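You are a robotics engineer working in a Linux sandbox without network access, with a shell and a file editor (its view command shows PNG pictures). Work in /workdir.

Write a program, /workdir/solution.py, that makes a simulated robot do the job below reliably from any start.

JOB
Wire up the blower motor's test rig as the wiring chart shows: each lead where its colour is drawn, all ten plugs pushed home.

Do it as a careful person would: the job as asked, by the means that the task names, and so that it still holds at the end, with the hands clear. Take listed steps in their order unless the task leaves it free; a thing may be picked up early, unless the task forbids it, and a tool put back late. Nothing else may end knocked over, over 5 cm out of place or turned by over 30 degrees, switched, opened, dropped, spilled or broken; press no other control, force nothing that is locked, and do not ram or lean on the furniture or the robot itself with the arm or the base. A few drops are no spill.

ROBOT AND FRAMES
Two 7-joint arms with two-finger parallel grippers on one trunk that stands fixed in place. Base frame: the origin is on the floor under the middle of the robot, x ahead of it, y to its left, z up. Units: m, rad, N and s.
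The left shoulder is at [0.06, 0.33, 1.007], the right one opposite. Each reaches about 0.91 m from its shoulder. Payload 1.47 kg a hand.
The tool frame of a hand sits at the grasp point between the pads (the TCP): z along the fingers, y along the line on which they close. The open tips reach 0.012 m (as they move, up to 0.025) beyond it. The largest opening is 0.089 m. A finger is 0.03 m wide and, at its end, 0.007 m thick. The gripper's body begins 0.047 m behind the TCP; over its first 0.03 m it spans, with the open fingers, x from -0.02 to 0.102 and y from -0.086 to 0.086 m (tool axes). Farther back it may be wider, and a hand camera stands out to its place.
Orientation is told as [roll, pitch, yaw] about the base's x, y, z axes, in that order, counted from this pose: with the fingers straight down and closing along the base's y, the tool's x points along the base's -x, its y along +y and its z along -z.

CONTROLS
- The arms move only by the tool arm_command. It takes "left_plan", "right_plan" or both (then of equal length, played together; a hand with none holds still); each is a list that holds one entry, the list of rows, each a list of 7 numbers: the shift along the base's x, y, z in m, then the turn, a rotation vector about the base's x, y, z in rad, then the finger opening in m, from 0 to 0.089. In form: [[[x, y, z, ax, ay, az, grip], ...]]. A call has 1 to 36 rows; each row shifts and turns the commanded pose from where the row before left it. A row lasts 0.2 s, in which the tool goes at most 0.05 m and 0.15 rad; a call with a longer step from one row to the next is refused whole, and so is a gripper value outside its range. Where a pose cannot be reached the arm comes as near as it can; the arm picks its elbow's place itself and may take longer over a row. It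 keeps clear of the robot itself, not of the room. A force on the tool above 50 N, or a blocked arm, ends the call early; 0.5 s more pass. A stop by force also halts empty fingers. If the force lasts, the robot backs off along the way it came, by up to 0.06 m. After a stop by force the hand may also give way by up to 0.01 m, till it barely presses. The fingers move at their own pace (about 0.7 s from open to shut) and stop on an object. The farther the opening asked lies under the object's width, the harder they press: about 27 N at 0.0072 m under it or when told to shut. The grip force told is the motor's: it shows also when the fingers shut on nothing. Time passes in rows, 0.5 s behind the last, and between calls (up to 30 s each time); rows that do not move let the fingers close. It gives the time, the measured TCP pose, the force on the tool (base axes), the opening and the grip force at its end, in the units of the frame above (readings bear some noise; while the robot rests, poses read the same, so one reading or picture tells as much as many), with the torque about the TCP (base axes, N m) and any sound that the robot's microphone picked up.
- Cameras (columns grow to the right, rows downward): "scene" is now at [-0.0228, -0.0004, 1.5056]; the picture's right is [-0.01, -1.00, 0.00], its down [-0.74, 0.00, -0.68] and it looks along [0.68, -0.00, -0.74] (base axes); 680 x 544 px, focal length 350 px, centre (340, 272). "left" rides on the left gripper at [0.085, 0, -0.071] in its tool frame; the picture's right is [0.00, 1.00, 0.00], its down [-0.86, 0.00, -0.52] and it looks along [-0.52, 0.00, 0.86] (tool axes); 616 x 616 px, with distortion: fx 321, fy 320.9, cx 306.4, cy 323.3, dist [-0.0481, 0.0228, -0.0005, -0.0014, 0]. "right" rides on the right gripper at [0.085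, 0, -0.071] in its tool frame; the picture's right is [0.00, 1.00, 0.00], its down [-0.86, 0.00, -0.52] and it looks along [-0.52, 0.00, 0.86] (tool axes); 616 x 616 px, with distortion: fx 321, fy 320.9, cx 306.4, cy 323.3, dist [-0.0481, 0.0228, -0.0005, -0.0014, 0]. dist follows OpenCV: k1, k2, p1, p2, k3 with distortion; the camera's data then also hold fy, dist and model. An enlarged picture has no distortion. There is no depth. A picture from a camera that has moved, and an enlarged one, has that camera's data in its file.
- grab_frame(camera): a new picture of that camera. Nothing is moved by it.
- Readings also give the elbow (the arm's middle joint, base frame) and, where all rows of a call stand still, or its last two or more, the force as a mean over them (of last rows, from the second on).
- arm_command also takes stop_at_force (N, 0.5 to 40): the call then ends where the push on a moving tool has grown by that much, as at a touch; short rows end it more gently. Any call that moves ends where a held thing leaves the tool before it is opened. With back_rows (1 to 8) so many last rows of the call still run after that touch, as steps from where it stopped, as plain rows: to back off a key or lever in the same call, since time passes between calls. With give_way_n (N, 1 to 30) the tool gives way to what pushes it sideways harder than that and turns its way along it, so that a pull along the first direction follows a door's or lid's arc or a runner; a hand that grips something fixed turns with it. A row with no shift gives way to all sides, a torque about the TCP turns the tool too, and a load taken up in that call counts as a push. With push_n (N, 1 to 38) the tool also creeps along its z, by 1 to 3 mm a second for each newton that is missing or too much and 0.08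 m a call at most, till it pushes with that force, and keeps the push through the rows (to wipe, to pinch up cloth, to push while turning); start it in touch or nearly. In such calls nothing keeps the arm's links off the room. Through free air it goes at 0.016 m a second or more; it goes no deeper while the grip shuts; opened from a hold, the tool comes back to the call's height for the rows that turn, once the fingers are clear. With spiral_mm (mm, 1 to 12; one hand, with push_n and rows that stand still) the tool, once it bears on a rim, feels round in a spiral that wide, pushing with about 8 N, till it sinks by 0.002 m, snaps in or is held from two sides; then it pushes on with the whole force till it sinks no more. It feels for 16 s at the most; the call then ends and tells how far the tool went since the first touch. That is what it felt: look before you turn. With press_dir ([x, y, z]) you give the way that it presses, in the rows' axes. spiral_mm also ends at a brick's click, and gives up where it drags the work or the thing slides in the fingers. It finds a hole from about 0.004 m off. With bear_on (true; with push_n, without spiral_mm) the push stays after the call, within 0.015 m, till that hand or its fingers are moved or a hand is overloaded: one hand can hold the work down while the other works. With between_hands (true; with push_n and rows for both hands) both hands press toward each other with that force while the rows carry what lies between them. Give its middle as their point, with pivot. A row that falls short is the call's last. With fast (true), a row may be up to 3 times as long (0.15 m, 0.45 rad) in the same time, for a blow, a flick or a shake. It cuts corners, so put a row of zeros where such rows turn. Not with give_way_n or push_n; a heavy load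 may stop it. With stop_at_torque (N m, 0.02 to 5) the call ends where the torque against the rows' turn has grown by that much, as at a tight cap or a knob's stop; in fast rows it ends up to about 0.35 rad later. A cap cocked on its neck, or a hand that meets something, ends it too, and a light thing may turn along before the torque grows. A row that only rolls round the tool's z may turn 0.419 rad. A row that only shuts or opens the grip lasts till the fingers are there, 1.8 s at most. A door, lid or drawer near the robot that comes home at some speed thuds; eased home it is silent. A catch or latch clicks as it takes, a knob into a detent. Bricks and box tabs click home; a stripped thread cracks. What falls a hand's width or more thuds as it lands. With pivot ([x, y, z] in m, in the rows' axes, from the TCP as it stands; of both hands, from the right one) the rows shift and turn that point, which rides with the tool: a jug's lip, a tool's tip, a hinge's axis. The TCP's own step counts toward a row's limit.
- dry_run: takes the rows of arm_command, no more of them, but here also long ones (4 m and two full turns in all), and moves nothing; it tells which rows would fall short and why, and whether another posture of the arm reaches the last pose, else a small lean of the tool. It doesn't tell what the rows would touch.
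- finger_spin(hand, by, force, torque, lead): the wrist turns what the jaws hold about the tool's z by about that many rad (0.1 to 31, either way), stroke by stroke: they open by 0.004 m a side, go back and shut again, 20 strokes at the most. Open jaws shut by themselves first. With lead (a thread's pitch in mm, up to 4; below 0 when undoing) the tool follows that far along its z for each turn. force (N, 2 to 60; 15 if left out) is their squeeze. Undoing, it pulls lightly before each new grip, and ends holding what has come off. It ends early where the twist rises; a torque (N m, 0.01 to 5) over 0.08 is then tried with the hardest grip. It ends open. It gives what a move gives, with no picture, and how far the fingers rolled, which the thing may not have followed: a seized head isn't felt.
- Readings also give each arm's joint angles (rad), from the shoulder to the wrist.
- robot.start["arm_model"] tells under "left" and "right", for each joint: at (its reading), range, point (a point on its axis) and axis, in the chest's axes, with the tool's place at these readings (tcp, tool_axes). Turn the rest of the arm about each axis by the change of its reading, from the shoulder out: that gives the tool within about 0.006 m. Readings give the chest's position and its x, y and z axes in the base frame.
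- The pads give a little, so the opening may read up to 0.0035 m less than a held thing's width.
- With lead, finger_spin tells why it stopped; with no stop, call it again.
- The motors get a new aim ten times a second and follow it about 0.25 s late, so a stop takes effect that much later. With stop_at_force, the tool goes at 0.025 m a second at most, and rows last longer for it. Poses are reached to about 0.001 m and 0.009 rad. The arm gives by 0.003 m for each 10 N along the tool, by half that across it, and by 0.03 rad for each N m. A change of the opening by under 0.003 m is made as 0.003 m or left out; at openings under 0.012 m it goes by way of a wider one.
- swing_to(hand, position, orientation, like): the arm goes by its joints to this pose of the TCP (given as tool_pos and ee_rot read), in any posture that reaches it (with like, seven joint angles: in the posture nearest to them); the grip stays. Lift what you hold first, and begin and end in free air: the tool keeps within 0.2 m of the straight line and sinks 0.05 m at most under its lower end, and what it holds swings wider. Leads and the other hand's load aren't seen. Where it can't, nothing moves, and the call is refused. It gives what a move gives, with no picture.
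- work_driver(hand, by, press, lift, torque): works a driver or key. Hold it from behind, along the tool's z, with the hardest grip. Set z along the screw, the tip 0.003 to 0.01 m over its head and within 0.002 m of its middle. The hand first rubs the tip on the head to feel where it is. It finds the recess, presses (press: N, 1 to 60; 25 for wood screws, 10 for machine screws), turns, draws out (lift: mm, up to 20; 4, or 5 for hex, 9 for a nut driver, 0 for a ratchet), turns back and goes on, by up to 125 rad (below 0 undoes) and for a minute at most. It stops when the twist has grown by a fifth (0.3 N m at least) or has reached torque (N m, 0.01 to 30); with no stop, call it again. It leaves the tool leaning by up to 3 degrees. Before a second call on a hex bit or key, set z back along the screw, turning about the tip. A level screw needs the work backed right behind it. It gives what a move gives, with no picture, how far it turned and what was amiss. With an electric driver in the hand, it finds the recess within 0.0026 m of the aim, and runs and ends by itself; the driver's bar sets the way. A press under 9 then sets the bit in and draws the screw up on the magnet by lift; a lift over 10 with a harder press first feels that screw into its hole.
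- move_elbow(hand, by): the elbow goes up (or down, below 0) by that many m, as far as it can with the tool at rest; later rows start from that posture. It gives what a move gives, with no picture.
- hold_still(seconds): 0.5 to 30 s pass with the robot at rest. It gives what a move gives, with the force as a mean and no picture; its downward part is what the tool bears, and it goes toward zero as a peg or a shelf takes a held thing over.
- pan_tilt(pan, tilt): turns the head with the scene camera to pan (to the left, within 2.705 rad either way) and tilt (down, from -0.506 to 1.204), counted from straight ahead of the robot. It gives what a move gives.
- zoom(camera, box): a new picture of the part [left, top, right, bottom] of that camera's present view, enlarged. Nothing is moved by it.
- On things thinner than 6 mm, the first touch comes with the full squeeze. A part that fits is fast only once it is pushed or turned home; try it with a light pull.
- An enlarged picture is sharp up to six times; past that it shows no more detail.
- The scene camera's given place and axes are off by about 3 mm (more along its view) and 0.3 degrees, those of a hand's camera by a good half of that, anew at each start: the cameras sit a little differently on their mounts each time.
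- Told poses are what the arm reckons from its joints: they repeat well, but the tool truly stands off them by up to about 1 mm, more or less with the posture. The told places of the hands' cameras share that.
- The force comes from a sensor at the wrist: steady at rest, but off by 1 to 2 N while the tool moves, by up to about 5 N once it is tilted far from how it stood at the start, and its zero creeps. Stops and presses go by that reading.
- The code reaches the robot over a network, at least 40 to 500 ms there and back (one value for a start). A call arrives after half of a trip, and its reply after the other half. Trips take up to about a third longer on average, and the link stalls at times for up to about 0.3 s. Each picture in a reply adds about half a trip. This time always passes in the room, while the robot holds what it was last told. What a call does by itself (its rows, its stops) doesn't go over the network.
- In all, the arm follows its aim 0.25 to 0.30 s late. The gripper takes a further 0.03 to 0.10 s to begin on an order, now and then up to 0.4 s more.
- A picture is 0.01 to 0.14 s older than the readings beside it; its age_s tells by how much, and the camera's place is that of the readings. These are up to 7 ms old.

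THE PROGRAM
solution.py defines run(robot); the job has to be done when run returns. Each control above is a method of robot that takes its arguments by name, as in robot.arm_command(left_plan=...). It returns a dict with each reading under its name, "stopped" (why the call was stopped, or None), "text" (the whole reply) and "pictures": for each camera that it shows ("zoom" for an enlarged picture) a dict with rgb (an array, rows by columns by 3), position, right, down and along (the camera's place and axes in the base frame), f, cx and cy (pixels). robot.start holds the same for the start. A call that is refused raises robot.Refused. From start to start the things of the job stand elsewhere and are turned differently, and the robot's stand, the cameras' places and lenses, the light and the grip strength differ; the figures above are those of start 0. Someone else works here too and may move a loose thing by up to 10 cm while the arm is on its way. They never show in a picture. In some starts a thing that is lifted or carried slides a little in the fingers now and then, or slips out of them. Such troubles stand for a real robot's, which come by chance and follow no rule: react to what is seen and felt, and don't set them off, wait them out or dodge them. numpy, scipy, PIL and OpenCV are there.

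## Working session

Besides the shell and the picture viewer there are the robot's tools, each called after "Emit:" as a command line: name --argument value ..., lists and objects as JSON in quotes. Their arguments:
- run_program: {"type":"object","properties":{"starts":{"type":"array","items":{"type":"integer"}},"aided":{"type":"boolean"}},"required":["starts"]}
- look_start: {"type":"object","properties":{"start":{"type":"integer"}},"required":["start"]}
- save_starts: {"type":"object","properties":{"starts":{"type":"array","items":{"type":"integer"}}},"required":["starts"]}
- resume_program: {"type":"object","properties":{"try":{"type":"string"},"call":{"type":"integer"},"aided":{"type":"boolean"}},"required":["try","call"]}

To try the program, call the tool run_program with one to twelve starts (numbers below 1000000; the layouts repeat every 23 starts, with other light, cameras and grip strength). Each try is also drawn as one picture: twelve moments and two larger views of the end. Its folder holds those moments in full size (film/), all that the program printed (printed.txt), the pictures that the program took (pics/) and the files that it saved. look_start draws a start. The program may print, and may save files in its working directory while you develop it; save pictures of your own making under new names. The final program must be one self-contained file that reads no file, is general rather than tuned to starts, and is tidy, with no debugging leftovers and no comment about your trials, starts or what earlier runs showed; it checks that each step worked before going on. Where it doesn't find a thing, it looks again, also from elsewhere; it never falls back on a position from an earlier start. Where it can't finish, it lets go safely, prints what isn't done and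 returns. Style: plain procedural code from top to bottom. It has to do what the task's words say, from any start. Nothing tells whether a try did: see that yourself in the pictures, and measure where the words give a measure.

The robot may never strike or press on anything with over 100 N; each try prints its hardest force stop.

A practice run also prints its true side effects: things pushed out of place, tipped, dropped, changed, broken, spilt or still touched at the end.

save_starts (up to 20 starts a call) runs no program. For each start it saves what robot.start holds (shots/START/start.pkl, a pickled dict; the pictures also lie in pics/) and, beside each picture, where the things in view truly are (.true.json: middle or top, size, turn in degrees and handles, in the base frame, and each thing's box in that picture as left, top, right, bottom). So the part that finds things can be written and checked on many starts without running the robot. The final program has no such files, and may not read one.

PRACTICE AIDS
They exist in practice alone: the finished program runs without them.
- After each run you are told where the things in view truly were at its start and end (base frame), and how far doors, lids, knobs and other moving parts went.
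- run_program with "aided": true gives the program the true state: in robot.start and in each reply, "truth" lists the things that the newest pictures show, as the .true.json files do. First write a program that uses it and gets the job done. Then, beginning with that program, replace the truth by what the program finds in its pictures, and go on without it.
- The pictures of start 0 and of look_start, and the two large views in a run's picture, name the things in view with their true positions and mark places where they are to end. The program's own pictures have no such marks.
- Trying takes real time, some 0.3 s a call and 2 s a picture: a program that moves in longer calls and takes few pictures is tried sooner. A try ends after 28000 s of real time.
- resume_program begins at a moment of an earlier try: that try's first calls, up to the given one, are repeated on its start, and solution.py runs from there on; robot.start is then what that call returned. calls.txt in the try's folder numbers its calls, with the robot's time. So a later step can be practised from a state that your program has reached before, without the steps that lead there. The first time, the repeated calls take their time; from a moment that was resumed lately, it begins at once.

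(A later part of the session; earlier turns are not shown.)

```bash
cd /workdir; cat src/b2_plug.py src/c_move.py
```

```text
# ---------------------------------------------------------------- seeing from near by

def plug_axes(yaw, pitch=0.0, roll=0.0):
    """Columns: the way the pin points, the plug's left, its up. Pitch lifts the pin."""
    return turn(Z, yaw) @ turn(Y, -pitch) @ turn(X, roll)


def plug_outline(view, place, yaw, pitch, bloat):
    """Corner points, in a plan view's cells, of a plug's rounded body and of the sleeve behind it."""
    signs = lattice([-1, 1], [-1, 1], [-1, 1]).reshape(-1, 1, 3)
    half = np.array([BODY_HALF_LENGTH, BODY_HALF_WIDTH, BODY_HALF_WIDTH]) + bloat
    body = (signs * (half - 0.001 * (1 - np.eye(3)))).reshape(-1, 3)
    ring = np.stack([np.zeros(8), np.cos(np.arange(8) * np.pi / 4), np.sin(np.arange(8) * np.pi / 4)], -1)
    sleeve = np.concatenate([ring * (0.0042 + bloat) - X * 0.015, ring * (0.0027 + bloat) - X * 0.025])
    axes = plug_axes(yaw, pitch)
    return [cells_of(view, place + part @ axes.T) for part in (body, sleeve)]


def paint(parts, corner, size):
    canvas = np.zeros((size, size), np.uint8)
    for part in parts:
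        cv2.fillConvexPoly(canvas, cv2.convexHull(np.int32((part - corner)[:, ::-1] * 16)), 1, shift=4)
    return canvas


def fit_plug(views, plug):
    """Fits a plug's pose to its colour in several plan views. Adds which share of it is seen, and which is bare."""
    own, size, patches = COLOURS.index(plug["colour"]), 200, []
    for view in views:
        corner = np.round(cells_of(view, plug["place"])).astype(int) - size // 2
        padded = np.pad(view["labels"], size, constant_values=UNSEEN)
        start = np.clip(corner + size, 0, np.array(padded.shape) - size)
        labels = padded[start[0]:start[0] + size, start[1]:start[1] + size]
        weight = cv2.GaussianBlur(np.float32(labels == own) - np.float32(labels == BARE), (0, 0), 1.2)
        patches.append((view, corner, labels, weight))
    bench = views[0]["corner"][2]
    unit = np.array([0.001, 0.001, 0.001, 3 * DEG, 3 * DEG, 0.0003])
    ray = np.mean([view["eye"] for view in views], 0) - plug["place"]

    def pose(values):
        x, y, rise, yaw, pitch, bloat = values * unit
        return plug["place"] + np.array([x, y, 0.0]) + ray * rise / ray[2], plug["yaw"] + yaw, pitch, bloat

    def cost(values):
        place, yaw, pitch, bloat = pose(values)
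        sunk = max(0.0, bench + BODY_HALF_WIDTH + BODY_HALF_LENGTH * abs(np.sin(pitch)) - place[2] - 0.001)
        score = sum((paint(plug_outline(view, place, yaw, pitch, bloat), corner, size) * weight).sum()
                    for view, corner, _, weight in patches)
        return -score / len(views) + 20 * (sunk / 0.001) ** 2 + values[4] ** 2 + 5 * max(0.0, abs(values[5]) - 2) ** 2

    values = np.zeros(6)
    for spread in (3.0, 1.5):
        simplex = values + spread * np.vstack([np.zeros(6), np.eye(6)])
        values = minimize(cost, values, method="Nelder-Mead",
                          options={"initial_simplex": simplex, "xatol": 0.1, "fatol": 1.0, "maxfev": 300}).x
    place, yaw, pitch, _ = pose(values)
    shares = []
    for view, corner, labels, _ in patches:
        inside = labels[paint(plug_outline(view, place, yaw, pitch, -0.001), corner, size) > 0]
        shares.append(np.bincount(inside, minlength=UNSEEN + 1) / max(1, len(inside)))
    shares = np.array(shares)
    if abs(pitch) < 5 * DEG:
        pitch = 0.0
        if place[2] < bench + BODY_HALF_WIDTH + 0.003:
            place = place + ray * (bench + BODY_HALF_WIDTH - place[2]) / ray[2]
    return dict(plug, place=place, yaw=wrap(yaw), pitch=pitch, seen=shares[:, own].mean(), bare=shares[:, BARE].max())


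def lead_cloud(views):
    """Points on the leads, at the heights at which the views agree best. Rows: x, y, z, radius, colour."""
    levels = np.r_[CABLE_RADIUS, np.arange(0.0075, 0.056, 0.0025)]
    cloud = [NO_CLOUD]
    for view, index in product(views, range(len(COLOURS))):
        own = opened(view["labels"] == index, 5)
        cells = np.argwhere(own[::2, ::2])
        points = point_of(view, 2 * cells[:, None], levels)
        seen = np.stack([labels_at(other, points) for other in views if other is not view])
        agreement, where = np.zeros((*own[::2, ::2].shape, 1 + len(levels)), np.float32), tuple(cells.T)
        agreement[where] = np.c_[np.ones(len(cells)), (seen == index).sum(0) - (seen == BARE).sum(0)]
        agreement = cv2.blur(agreement, (11, 11))[where]
        best = np.argmax(agreement[:, 1:] / agreement[:, :1] - 10 * levels + 0.1 * (levels == levels[0]), axis=1)
        radius = np.where(opened(own, 19)[::2, ::2][where], BODY_HALF_WIDTH, CABLE_RADIUS)
        rows = np.c_[point_of(view, 2 * cells, np.maximum(levels[best], radius)), radius, np.full(len(cells), index)]
        cloud.append(rows[(seen[:, np.arange(len(cells)), best] != BARE).all(0)])
    for plug in loose_plugs(views[1]):
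        pin = lattice(BODY_HALF_LENGTH + np.arange(0, PIN_LENGTH, 0.0005), np.linspace(-0.002, 0.002, 7), [0.0])
        pin = plug["place"] + pin.reshape(-1, 3) @ turn(Z, plug["yaw"]).T
        cloud.append(np.c_[pin, np.full((len(pin), 2), [0.002, COLOURS.index(plug["colour"])])])
    return np.concatenate(cloud)


def refine_plug(views, plug):
    """A plug's pose from close views, or None if it is no longer about where it was."""
    sightings = [seen for view in views[::-1] for seen in loose_plugs(view)
                 if seen["colour"] == plug["colour"] and length(seen["place"] - plug["place"]) < 0.025]
    best = max((fit_plug(views, start) for start in (*sightings[:1], plug)), key=lambda fit: fit["seen"] - fit["bare"])
    return best if best["seen"] > 0.45 and best["bare"] < 0.25 else None


def refine_spot(cloud, spot):
    """A spot on a cable as the close views show it, or None."""
    points = cloud[(cloud[:, 4] == COLOURS.index(spot["colour"])) & (cloud[:, 3] == CABLE_RADIUS), :3]
    distance = length(points[:, :2] - spot["place"][:2])
    if not len(points) or distance.min() > 0.02:
        return None
    place = points[np.argmin(distance)]
    for _ in range(2):
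        near = points[length(points[:, :2] - place[:2]) < 0.015]
        place = np.r_[near[:, :2].mean(0), np.median(near[:, 2])]
    spread, ways = np.linalg.eigh((near - place)[:, :2].T @ (near - place)[:, :2] / len(near))
    if len(near) < 200 or spread[0] > 0.0024 ** 2:
        return None
    return dict(spot, place=place, yaw=bearing(ways[:, 1] * np.sign(ways[:, 1] @ heading(spot["yaw"])[:2])))


def run_length(share):
    """How many of the first entries of a profile are high, if it is taken as one step from 1 to 0."""
    return int(np.argmax(np.cumsum(np.r_[0.0, share - 0.5])))


def measure_hold(picture, colour, hold):
    """Where the plug sits between the fingers, from an enlarged picture of the hand's own camera, or None.

    The rows of the body's two ends and of the pin's tip give its place and pitch in the plane of the fingers.
    """
    tcp, axes = picture["tool"]
    marks = np.array([[0.0143, 0, 0.0056], [-0.0144, 0, -0.0053], [0.032, 0, 0.0012]])

    def mark_pixels(change, side=0.0):
        frame = hold["turn"].T @ turn(Y, -change[2])
        return project(picture, tcp + (hold["offset"] + [change[0], side, change[1]] + marks @ frame.T) @ axes.T)

    (column, front), (_, rear), _ = np.round(mark_pixels(np.zeros(3))).astype(int)
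    per_mm = abs(mark_pixels(np.zeros(3), 0.001)[0, 0] - mark_pixels(np.zeros(3))[0, 0])
    rgb = cv2.GaussianBlur(picture["rgb"].astype(np.float32), (0, 0), 1.2)
    tint = rgb / np.maximum(np.median(rgb[:40], (0, 1)), 1.0)
    labels, grey = hue_labels(tint, 0.15 if colour == "black" else 0.07), tint.mean(-1)
    own = (labels == BARE) & (grey < 0.55) if colour == "black" else labels == COLOURS.index(colour)
    middle, half = (front + rear) // 2, int(9 * per_mm)
    if not 0 < middle < len(rgb) - 20 * per_mm or not 14 * per_mm < column < rgb.shape[1] - 14 * per_mm:
        return None
    lower = np.minimum(grey[middle:], 0.7)
    columns = np.arange(column - int(4.5 * per_mm), column + int(4.5 * per_mm))
    column = min(columns, key=lambda c: np.abs(lower[:, c - half:c] - lower[:, c + half:c:-1]).mean())

    def strip(near, far, side):
        return column + side * np.arange(int(near * per_mm), int(far * per_mm))

    front = middle + run_length(own[middle:, np.r_[strip(2.6, 4.0, 1), strip(2.6, 4.0, -1)]].mean(1)) - 0.5
    rear = middle - min(run_length(own[middle::-1, strip(4.1, 4.9, side)].mean(1)) for side in (1, -1)) + 0.5
    beyond = tint[int(front + 0.5 * per_mm):int(front + 10 * per_mm)]
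    if len(beyond) < 5 * per_mm:
        return None
    sides = [beyond[:, strip(2.3, 3.0, side)].mean(1, keepdims=True) for side in (-1, 1)]
    across = np.arange(-int(1.9 * per_mm), int(1.9 * per_mm) + 1)
    pin = beyond[:, column + across] - (sides[0] + sides[1]) / 2
    sample = pin[:int(per_mm)].mean(0)
    likeness = np.clip((pin * sample).sum((1, 2)) / max((sample ** 2).sum(), 1e-6), 0, 1)
    shown = run_length(likeness)
    tip = int(front + 0.5 * per_mm) + shown - 0.5
    if np.abs(likeness - (np.arange(len(likeness)) < shown)).mean() > 0.2 or shown < 1.5 * per_mm:
        return None

    def misses(change):
        front_miss, rear_miss, tip_miss = mark_pixels(change)[:, 1] - [front, rear, tip]
        return np.r_[front_miss / 1.5, rear_miss / 1.5, (tip_miss - front_miss) / 2.5,
                     change / [0.004, 0.002, 8 * DEG]]

    fit = least_squares(misses, np.zeros(3), x_scale=[0.001, 0.001, 0.05])
    if fit.cost > 12:
        return None
    side = (column - mark_pixels(fit.x)[0, 0]) / per_mm * 0.001
    return dict(hold, offset=hold["offset"] + [fit.x[0], side, fit.x[1]], turn=turn(Y, fit.x[2]) @ hold["turn"])


# ---------------------------------------------------------------- moving and looking

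def call(job, control, **arguments):
    """Uses one of the robot's controls and keeps its readings and what was heard."""
    reply = getattr(job["robot"], control)(**arguments)
    job["now"].update(reply)
    job["sounds"] += str(reply.get("heard", ""))
    return reply


def pose_of(job, hand):
    roll, pitch, yaw = job["now"][hand + "_ee_rot"]
    return np.array(job["now"][hand + "_tool_pos"]), attitude(yaw, pitch, roll)


def drawn_back(pose, distance):
    return pose[0] - distance * pose[1][:, 2], pose[1]


def rows_through(start, poses, grip, step, twist):
    rows = []
    for (place, axes), (next_place, next_axes) in zip([start, *poses], poses):
        shift, spin = next_place - place, Rotation.from_matrix(next_axes @ axes.T).as_rotvec()
        count = max(1, int(np.ceil(max(length(shift) / step, length(spin) / twist))))
        rows += [[*map(float, shift / count), *map(float, spin / count), float(grip)]] * count
    return rows


def play(job, hand, rows, **options):
    """Runs rows on one arm; True if nothing stopped them."""
    return not any(call(job, "arm_command", **{hand + "_plan": [rows[first:first + 36]]}, **options)["stopped"]
                   for first in range(0, len(rows), 36))


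def move(job, hand, poses, grip, step=0.045, guard=None):
    """Takes the tool through the poses; True if it came to the last one."""
    options = {"stop_at_force": guard} if guard else {}
    if not play(job, hand, rows_through(pose_of(job, hand), poses, grip, step, 0.13), **options):
        return False
    place, axes = pose_of(job, hand)
    askew = Rotation.from_matrix(axes @ poses[-1][1].T).magnitude()
    return length(place - poses[-1][0]) < 0.005 and askew < 4 * DEG


def set_grip(job, hand, grip):
    play(job, hand, [[0.0] * 6 + [float(grip)]])
    return job["now"][hand + "_finger_gap"]


def stretch(hand, pose):
    """How far the wrist is from the shoulder; the arm is at full stretch near 0.715 m."""
    return length(drawn_back(pose, 0.28)[0] - [0.06, SIDE[hand] * 0.33, 1.007])


def reachable(job, hand, poses):
    """Whether the arm can go through the poses from where it is."""
    if max(stretch(hand, pose) for pose in poses) > 0.73:
        return False
    rows = rows_through(pose_of(job, hand), poses, job["now"][hand + "_finger_gap"], 4.0, 4.0)
    return hand + " hand would fall short" not in job["robot"].dry_run(**{hand + "_plan": [rows]})


def swing(job, hand):
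    """Takes the arm by its joints to where it waits, unless it is there; False if that is refused."""
    try:
        if np.abs(np.subtract(job["now"][hand + "_joint angles"], WAITING_JOINTS)).max() > 0.3:
            call(job, "swing_to", hand=hand, position=(WAITING_PLACE * [1, SIDE[hand], 1]).tolist(),
                 orientation=[0.0, 0.0, SIDE[hand] * WAITING_YAW], like=WAITING_JOINTS)
    except job["robot"].Refused:
        return False
    return True


def park(job, hand):
    """Takes the arm up from the bench and to where it waits."""
    place, axes = pose_of(job, hand)
    move(job, hand, [(np.r_[place[:2], max(place[2], BENCH_HEIGHT + 0.13)], axes),
                     (WAITING_PLACE * [1, SIDE[hand], 1], attitude(SIDE[hand] * WAITING_YAW))], 0.024)
    swing(job, hand)


def corrected(job, camera, picture):
    """A picture with the camera's place set right, and with the tool's pose if the camera rides on a hand."""
    if camera == "scene":
        return dict(picture, position=picture["position"] + job["bias"][camera])
    tool = pose_of(job, camera)
    return dict(picture, position=picture["position"] + tool[1] @ job["bias"][camera], tool=tool)


def look(job, camera):
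    return corrected(job, camera, call(job, "grab_frame", camera=camera)["pictures"][camera])


def zoom(job, camera, box):
    reply = call(job, "zoom", camera=camera, box=[float(value) for value in box])
    return corrected(job, camera, reply["pictures"]["zoom"])


def head_picture(job, points):
    """An enlarged picture of the part of the head camera's view that holds the points."""
    uv = project(job["scene"], np.reshape(points, (-1, 3)))
    size = job["scene"]["rgb"].shape[1::-1]
    return zoom(job, "scene", [*np.clip(uv.min(0), 0, size), *np.clip(uv.max(0), 0, size)])


def bench_view(job):
    """Plan view of the whole bench, joined from two pictures of the head camera."""
    rig = job["rig"]["scene"]
    right, left = (plan_view(head_picture(job, lattice([0.47, 0.75], span, [rig["bench"]])),
                             (0.40, -0.8), (0.45, 1.6), 0.001, rig) for span in ([-0.70, 0.03], [-0.03, 0.72]))
    unseen = right["labels"] == UNSEEN
    labels = np.where(unseen, left["labels"], right["labels"])
    dark = labels == COLOURS.index("black")
    labels[dark & ~np.any([np.zeros_like(dark), *blobs(dark, 150)], 0)] = BARE  # pins and their shadows
    return dict(right, labels=labels, tint=np.where(unseen[..., None], left["tint"], right["tint"]))


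def hand_view(job, hand, middle):
    """Plan view of the bench round a point, from the part of a hand's picture that the fingers leave free."""
    picture = look(job, hand)
    place, axes = picture["tool"]
    fingers = project(picture, place + axes @ [0.017, 0.0, FINGER_REACH + 0.002])[1]
    return plan_view(picture, middle[:2] - 0.14, (0.28, 0.28), 0.0005, job["rig"][hand], fingers)


# ---------------------------------------------------------------- getting to know the rig

def survey(job):
    """Finds the rig and reads the chart with the head camera; True if both were seen."""
    for tilt in (0.76, 0.70, 0.82, 0.66):
        call(job, "pan_tilt", pan=0.0, tilt=tilt)
        job["scene"], job["rig"]["scene"] = look(job, "scene"), {"bench": BENCH_HEIGHT}
        rig = find_rig(bench_view(job))
        if rig is not None:
            job["rig"]["scene"] = rig
            job["chart"] = read_chart(head_picture(job, from_rig(rig, lattice([0.2], [-0.36, 0.36], [0.15, 0.45]))))
            if job["chart"] is not None:
                return True
    return False


def sight_sockets(job, hand, axes):
    """The rig's place as a hand's camera sees it from several places along the row of sockets, or None."""
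    rig = job["rig"]["scene"]
    for distance in (0.055, 0.08):
        pictures = []
        for y in np.linspace(rig["origin"][1] + SIDE[hand] * 0.26, -SIDE[hand] * 0.03, 4):
            move(job, hand, [(np.array([rig["origin"][0] - distance, y, rig["bench"] + 0.165]), axes)], 0.089)
            pictures.append(look(job, hand))
        fitted = fit_rig(pictures, rig)
        if fitted is not None:
            return fitted
    return None


def feel_bench(job, hand, clutter, expected):
    """The bench's height as this arm reckons it, from a light touch on a bare spot."""
    spots = from_rig(job["rig"]["scene"], lattice(np.arange(-0.19, -0.085, 0.01),
                                                  SIDE[hand] * np.arange(0.12, 0.5, 0.01), [0.0]).reshape(-1, 3))
    spot = np.r_[spots[np.argmax(free_room(clutter, spots))][:2], expected + FINGER_REACH]
    above = (spot + 0.12 * Z, attitude())
    move(job, hand, [above, (spot + 0.012 * Z, attitude())], 0.012)
    touched = not play(job, hand, [[0.0, 0.0, -0.001, 0.0, 0.0, 0.0, 0.012]] * 20, stop_at_force=3.0)
    height = pose_of(job, hand)[0][2] - FINGER_REACH
    move(job, hand, [above], 0.024)
    return height if touched else expected


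def calibrate(job):
    """Finds the rig exactly for each hand. The felt height of the bench shows how far its camera's place is off."""
    clutter, axes, felt = bench_cloud(bench_view(job), job["rig"]["scene"], ()), attitude(0.0, -12 * DEG), {}
    for hand in HANDS:
        job["rig"][hand] = sight_sockets(job, hand, axes)
        if job["rig"][hand] is not None:
            felt[hand] = feel_bench(job, hand, clutter, job["rig"][hand]["bench"])
        park(job, hand)
    if len(felt) < len(HANDS):
        return False
    for hand in HANDS:
        rig, height = job["rig"][hand], min(felt[hand], min(felt.values()) + 0.001)
        shift = np.array([-0.5, 0.0, 1.0]) * (height - rig["bench"])
        job["bias"][hand] = axes.T @ shift
        rig.update(origin=rig["origin"] + shift, bench=height)
    origin = np.mean([job["rig"][hand]["origin"] for hand in HANDS], 0)
    job["bias"]["scene"] = origin - job["rig"]["scene"]["origin"]
    job["rig"]["scene"].update(origin=origin, bench=origin[2], yaw=np.mean([job["rig"][hand]["yaw"] for hand in HANDS]))
    return True
```

```bash
cd /workdir; cat src/d_plan.py
```

```text
# ---------------------------------------------------------------- choosing a grip

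def hits_rig(job, hand, pose, opening):
    """Whether the hand would come within 3 mm of a box or of a seated plug."""
    across, levels = np.arange(-RIG_HALF_WIDTH, RIG_HALF_WIDTH + 0.002, 0.004), np.linspace(0, BOX_HEIGHT, 21)
    parts = [lattice([0.0], across, levels), lattice([0.015], across, np.arange(BOX_HEIGHT, TALLEST_PART, 0.01)),
             lattice(np.arange(0, BOX_DEPTH, 0.005), [-RIG_HALF_WIDTH, RIG_HALF_WIDTH], levels)]
    sides = np.array([-BODY_HALF_WIDTH, BODY_HALF_WIDTH])
    parts += [lattice(np.arange(-0.045, 0, 0.005), SOCKET_ROW[socket] + sides, SOCKET_HEIGHT + sides)
              for socket in job["seated"]]
    points = from_rig(job["rig"][hand], np.concatenate([part.reshape(-1, 3) for part in parts]))
    x, y, z = ((points - pose[0]) @ pose[1]).T
    behind = [-FINGER_REACH, 0.015, 0.035, 0.065, 0.09]
    half_x = np.interp(-z, behind, [0.015, 0.015, 0.02, 0.02, 0.04])
    half_y = np.interp(-z, behind, [0.007, 0.014, 0.036, 0.048, 0.055]) + opening / 2
    gripper = (z < FINGER_REACH + 0.003) & (np.abs(x) < half_x + 0.003) & (np.abs(y) < half_y + 0.003)
    camera = (z < -0.044) & (x > 0) & (x < 0.11) & (np.abs(y) < 0.03)
    return bool((gripper | camera).any())


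def hits_lead(cloud, thing, grip):
    """Whether a lead lies across the thing, or where the fingers would come down and shut."""
    place, axes = grip["pose"]
    x, y, z = ((cloud[:, :3] + np.outer(cloud[:, 3], Z) - place) @ axes).T
    swept = (np.abs(x) < 0.0155) & (np.abs(y) < grip["opening"] / 2 + 0.0075) & (z < FINGER_REACH)
    aside = np.abs((cloud[:, :3] - thing["place"]) @ heading(thing["yaw"] + np.pi / 2))
    itself = (cloud[:, 4] == COLOURS.index(thing["colour"])) & (aside < (0.007 if "behind" in thing else 0.011))
    return (swept & ~itself).sum() > 20


def make_grip(job, hand, thing, twist=0.0, lean=0.0, tilt=0.0, setback=0.0, floor=DEEP):
    """A way to take a plug or a cable: the hand's pose, its lowest corner so high over the bench, and the opening.

    Twist turns the hand off the thing's direction, lean rolls it about that direction, tilt leans it back.
    """
    yaw = wrap(thing["yaw"] + twist)
    axes = turn(Z, yaw) @ turn(X, lean) @ attitude(0.0, -tilt - thing["pitch"] * np.sign(np.cos(twist)))
    opening = (0.014 if "behind" in thing else 0.02) + 0.03 * abs(np.sin(twist))
    place = thing["place"] - setback * heading(thing["yaw"]) - (FINGER_REACH - 0.007) * axes[:, 2]
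    corners = lattice([-0.015, 0.015], [-opening / 2 - 0.007, opening / 2 + 0.007], [FINGER_REACH]).reshape(-1, 3)
    rise = max(0.0, job["rig"][hand]["bench"] + floor - (place + corners @ axes.T)[:, 2].min())
    pose = drawn_back((place, axes), -rise / axes[2, 2])
    hold = {"offset": axes.T @ (thing["place"] - pose[0]) * [1, 0, 1], "turn": turn(Y, np.pi - tilt)}
    return {"hand": hand, "pose": pose, "opening": opening, "yaw": yaw, "floor": floor, "hold": hold}


def way_in(job, grip):
    """Poses from where the hand is to high over a grip. The wrist turns the way on which it has no end stop."""
    (place, axes), high = pose_of(job, grip["hand"]), drawn_back(grip["pose"], 0.10)
    yaw = bearing(-axes[:, 0])
    if abs(yaw - grip["yaw"]) < 150 * DEG:
        return [high]
    return [((place + high[0]) / 2 + 0.03 * Z, attitude((yaw + grip["yaw"]) / 2)), high]


def first_workable(job, grips, thing, cloud):
    """The first of the grips to which the hand can come without touching anything, and go on from there, or None."""
    dry_runs = 0
    for grip in grips:
        hand, pose = grip["hand"], grip["pose"]
        if (dry_runs < 8 and LEAST_YAW < SIDE[hand] * grip["yaw"] < MOST_YAW and stretch(hand, pose) < 0.72
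                and not hits_rig(job, hand, pose, grip["opening"]) and not hits_lead(cloud, thing, grip)):
            dry_runs += 1
            if reachable(job, hand, [*way_in(job, grip), pose, *grip.get("onward", ())]):
                return grip
    return None


def holding_pose(hold, place, axes):
    """The tool's pose that gives a held plug this place and these axes."""
    tool = axes @ hold["turn"]
    return place - tool @ hold["offset"], tool


def socket_pose(job, hand, hold, socket, roll, gap, aside=(0.0, 0.0)):
    """The tool's pose with the held plug square to a socket and its pin's tip so far before the face."""
    rig = job["rig"][hand]
    local = [-gap - PIN_LENGTH - BODY_HALF_LENGTH, SOCKET_ROW[socket] + aside[0], SOCKET_HEIGHT + aside[1]]
    return holding_pose(hold, from_rig(rig, local), plug_axes(rig["yaw"], 0.0, roll))


def socket_roll(job, hand, hold, socket):
    """The least roll with which a hand reaches a socket, or None."""
    for roll in -SIDE[hand] * ROLLS:
        pose = socket_pose(job, hand, hold, socket, roll, -PIN_LENGTH)
        if stretch(hand, pose) < 0.70:
            return None if hits_rig(job, hand, pose, 0.016) else roll
    return None


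def carrying_pose(job, hand, hold, local, yaw=0.0, pitch=0.0):
    """The tool's pose that holds a plug at a place in the rig's frame, rolled no more than the reach calls for."""
    place = from_rig(job["rig"][hand], local)
    poses = [holding_pose(hold, place, plug_axes(yaw, pitch, -SIDE[hand] * roll)) for roll in ROLLS]
    return min(poses, key=lambda pose: max(stretch(hand, pose), 0.67))


def open_sockets(job, colour):
    return [socket for socket, drawn in enumerate(job["chart"]) if drawn == colour and socket not in job["seated"]]


def route(job, hand, plug, hold, goal):
    """The tool's poses from over a plug to the lane before its socket.

    A lead's first plug is lifted until the lead hangs free of all others. Its second plug is then let down on the
    landing spot, and the cable is laid from there to the socket.
    """
    x, y, _ = to_rig(job["rig"][hand], plug["place"])
    if goal["landing"] is None:
        yaw = SIDE[hand] * np.clip(SIDE[hand] * plug["yaw"], -35 * DEG, 75 * DEG)
        return [carrying_pose(job, hand, hold, [min(x, CARRY_LANE), y, CARRY_HEIGHT], yaw)]
    drawn_out = np.clip(y + 0.12 * np.sin(plug["yaw"]), 0.1 - WORK_HALF_WIDTH, WORK_HALF_WIDTH - 0.1)
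    poses = [carrying_pose(job, hand, hold, local, 0.0, HANG_PITCH)
             for local in ([CARRY_LANE, drawn_out, HANG_HEIGHT], [*goal["landing"], HANG_HEIGHT])]
    touch = np.array([*goal["landing"], TOUCH_HEIGHT])
    end = np.array([min(touch[0], CARRY_LANE), SOCKET_ROW[goal["socket"]], CARRY_HEIGHT])
    return poses + [carrying_pose(job, hand, hold, touch + (end - touch) * share, 0.0, HANG_PITCH * (1 - share[2]))
                    for share in ((0, 0, 0), (0.3, 0.45, 0.25), (0.7, 0.8, 0.6), (1, 1, 1))]


def seating_grip(job, hand, plug, goal, cloud=NO_CLOUD):
    """The squarest grip with which a hand can take a plug all the way into a socket, or None."""
    ways = []
    for floor, setback, twist, lean in product((DEEP, SHALLOW), (0.007, 0.011), (0, 10, -10, 20, -20), (0, 8, -8)):
        if lean and (floor == SHALLOW or abs(twist) > 10):
            continue
        grip = make_grip(job, hand, plug, twist * DEG, lean * DEG, TILT[floor], setback, floor)
        grip["roll"] = socket_roll(job, hand, grip["hold"], goal["socket"])
        if grip["roll"] is not None:
            grip["onward"] = [drawn_back(grip["pose"], 0.06), *route(job, hand, plug, grip["hold"], goal),
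                              socket_pose(job, hand, grip["hold"], goal["socket"], grip["roll"], -PIN_LENGTH)]
            ways.append((abs(twist) + 1.5 * abs(lean) + 3000 * floor + 3000 * setback, grip))
    return first_workable(job, [grip for _, grip in sorted(ways, key=lambda way: way[0])], plug, cloud)


def shifting_grip(job, hand, thing, cloud=NO_CLOUD):
    """A grip, either way round, that is good enough to move a plug or a cable on the bench, or None."""
    styles = [(0, 0.0, 0.0007)] if "behind" in thing else [
        (lean, setback, floor) for lean, floor in ((0, DEEP), (0, SHALLOW), (11, DEEP), (-11, DEEP))
        for setback in (0.003, 0.012, -0.008, 0.019, -0.017)]
    ways = [(abs(twist) + 2 * abs(lean) + 1000 * abs(setback) + 3000 * floor + reverse / 18,
             (reverse + twist) * DEG, lean * DEG, 0.0, setback, floor)
            for reverse, twist, (lean, setback, floor) in product((0, 180), (0, 20, -20), styles)]
    return first_workable(job, (make_grip(job, hand, thing, *way) for _, *way in sorted(ways)), thing, cloud)


def drawbacks(job, clutter, colour, sockets, places, yaw):
    """How badly places suit a plug that is to be gripped squarely for one of the sockets: for room, and for reach."""
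    rig = job["rig"]["scene"]
    body = places[:, None] + np.outer([-0.03, -0.01, 0.005, 0.02], heading(yaw))
    crowding = np.maximum(0.04 - free_room(clutter, body, colour).min(1), 0)
    x = to_rig(rig, places)[:, 0]
    cornered = np.maximum(x + 0.075, 0) + 0.5 * np.maximum(0.07 - rig["apron"] - x, 0)
    overreach = [np.maximum(stretch(hand, holding_pose(USUAL_HOLD, places, plug_axes(yaw))) - 0.665, 0)
                 + 0.06 * max(LEAST_YAW + 25 * DEG - SIDE[hand] * yaw, SIDE[hand] * yaw - MOST_YAW + 10 * DEG, 0)
                 for hand in HANDS if any(socket_roll(job, hand, USUAL_HOLD, socket) is not None for socket in sockets)]
    return crowding + cornered + np.min(overreach or [1.0], 0)


def landings(job, clutter, hand, socket):
    """Spots over which a hand can let a lead's second plug down while it takes the first to a socket, with costs."""
    rig, colour = job["rig"]["scene"], job["chart"][socket]
    other = next(other for other in open_sockets(job, colour) if other != socket)
    for side, span in product((1, -1), np.arange(0.13, 0.26, 0.015)):
        spots = lattice(np.arange(-0.175, -0.08, 0.01), [SOCKET_ROW[socket] + side * span], [BODY_HALF_WIDTH])
        yaw = side * np.interp(span, [0.13, 0.26], [30, 65]) * DEG
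        costs = drawbacks(job, clutter, colour, [other], from_rig(rig, spots), yaw) + 0.08 * abs(span - 0.2)
        costs += 0.025 * (side * (SOCKET_ROW[other] - SOCKET_ROW[socket]) < 0)
        for cost, spot in zip(costs, spots[:, :2] + LANDING_LAG * [1, side]):
            if stretch(hand, carrying_pose(job, hand, USUAL_HOLD, [*spot, HANG_HEIGHT], 0.0, HANG_PITCH)) < 0.69:
                yield cost, spot


def best_goal(job, clutter, hand, colour):
    """The socket to which a hand had best take a plug, and where the other plug lands if it is loose; or None."""
    goals, sockets = [], open_sockets(job, colour)
    for socket in sockets:
        roll = socket_roll(job, hand, USUAL_HOLD, socket)
        if roll is not None:
            goals += [{"socket": socket, "landing": spot, "cost": cost + 0.03 * roll ** 2}
                      for cost, spot in (landings(job, clutter, hand, socket) if len(sockets) > 1 else [(0.0, None)])]
    return min(goals, key=lambda goal: goal["cost"], default=None)


def shift_poses(job, clutter, grip, thing, plug):
    """The tool's poses that bring a plug to where it suits best, or None.

    The plug goes along stiffly if it is held by itself or close behind; else it trails.
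    """
    rig, hand, behind = job["rig"]["scene"], grip["hand"], thing.get("behind", 0.0)
    start, sockets = to_rig(rig, thing["place"]), open_sockets(job, plug["colour"])
    spots = lattice(np.arange(-0.175, -0.07, 0.015), start[1] + np.arange(-0.3, 0.3, 0.015), [start[2]])
    spots = spots[(length(spots - start) > 0.025) & (np.abs(spots[..., 1]) < WORK_HALF_WIDTH - 0.1)]
    for socket in job["seated"]:
        if job["chart"][socket] == plug["colour"]:
            spots = spots[length(spots - [-0.06, SOCKET_ROW[socket], SOCKET_HEIGHT]) < LEAD_LENGTH - 0.08 - behind]
    spots, ways = from_rig(rig, spots), []
    for most in (90, 70, 40) if behind < 0.07 else (180,):
        swivel = np.clip(plug["yaw"], -most * DEG, most * DEG) - plug["yaw"]
        if behind < 0.07:
            places = spots + turn(Z, swivel) @ (plug["place"] - thing["place"])
        else:
            drawn = np.minimum(length(plug["place"] - thing["place"]) / length(plug["place"] - spots), 1.0)
            places = spots + (plug["place"] - spots) * drawn[:, None]
        travel = spots - thing["place"]
        pushing = np.maximum(-travel @ heading(thing["yaw"]), 0) if behind < 0.07 else 0.0
        costs = (drawbacks(job, clutter, plug["colour"], sockets, places, plug["yaw"] + swivel) + 0.05 * length(travel)
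                 + 0.1 * pushing + 0.008 * abs(swivel) + 0.03 * (length(places - plug["place"]) < 0.025))
        ways += [(cost, swivel, *spot) for cost, spot in zip(costs, spots)]
    dry_runs = 0
    for _, swivel, *spot in sorted(ways):
        down = (spot + turn(Z, swivel) @ (grip["pose"][0] - thing["place"]) + 0.001 * Z,
                turn(Z, swivel) @ grip["pose"][1])
        poses = [drawn_back(grip["pose"], 0.04), (down[0] + 0.04 * Z, down[1]), down]
        if (dry_runs < 20 and LEAST_YAW < SIDE[hand] * (grip["yaw"] + swivel) < MOST_YAW and stretch(hand, down) < 0.70
                and not hits_rig(job, hand, down, grip["opening"])):
            dry_runs += 1
            if reachable(job, hand, [*way_in(job, grip), *poses]):
                return poses
    return None
```

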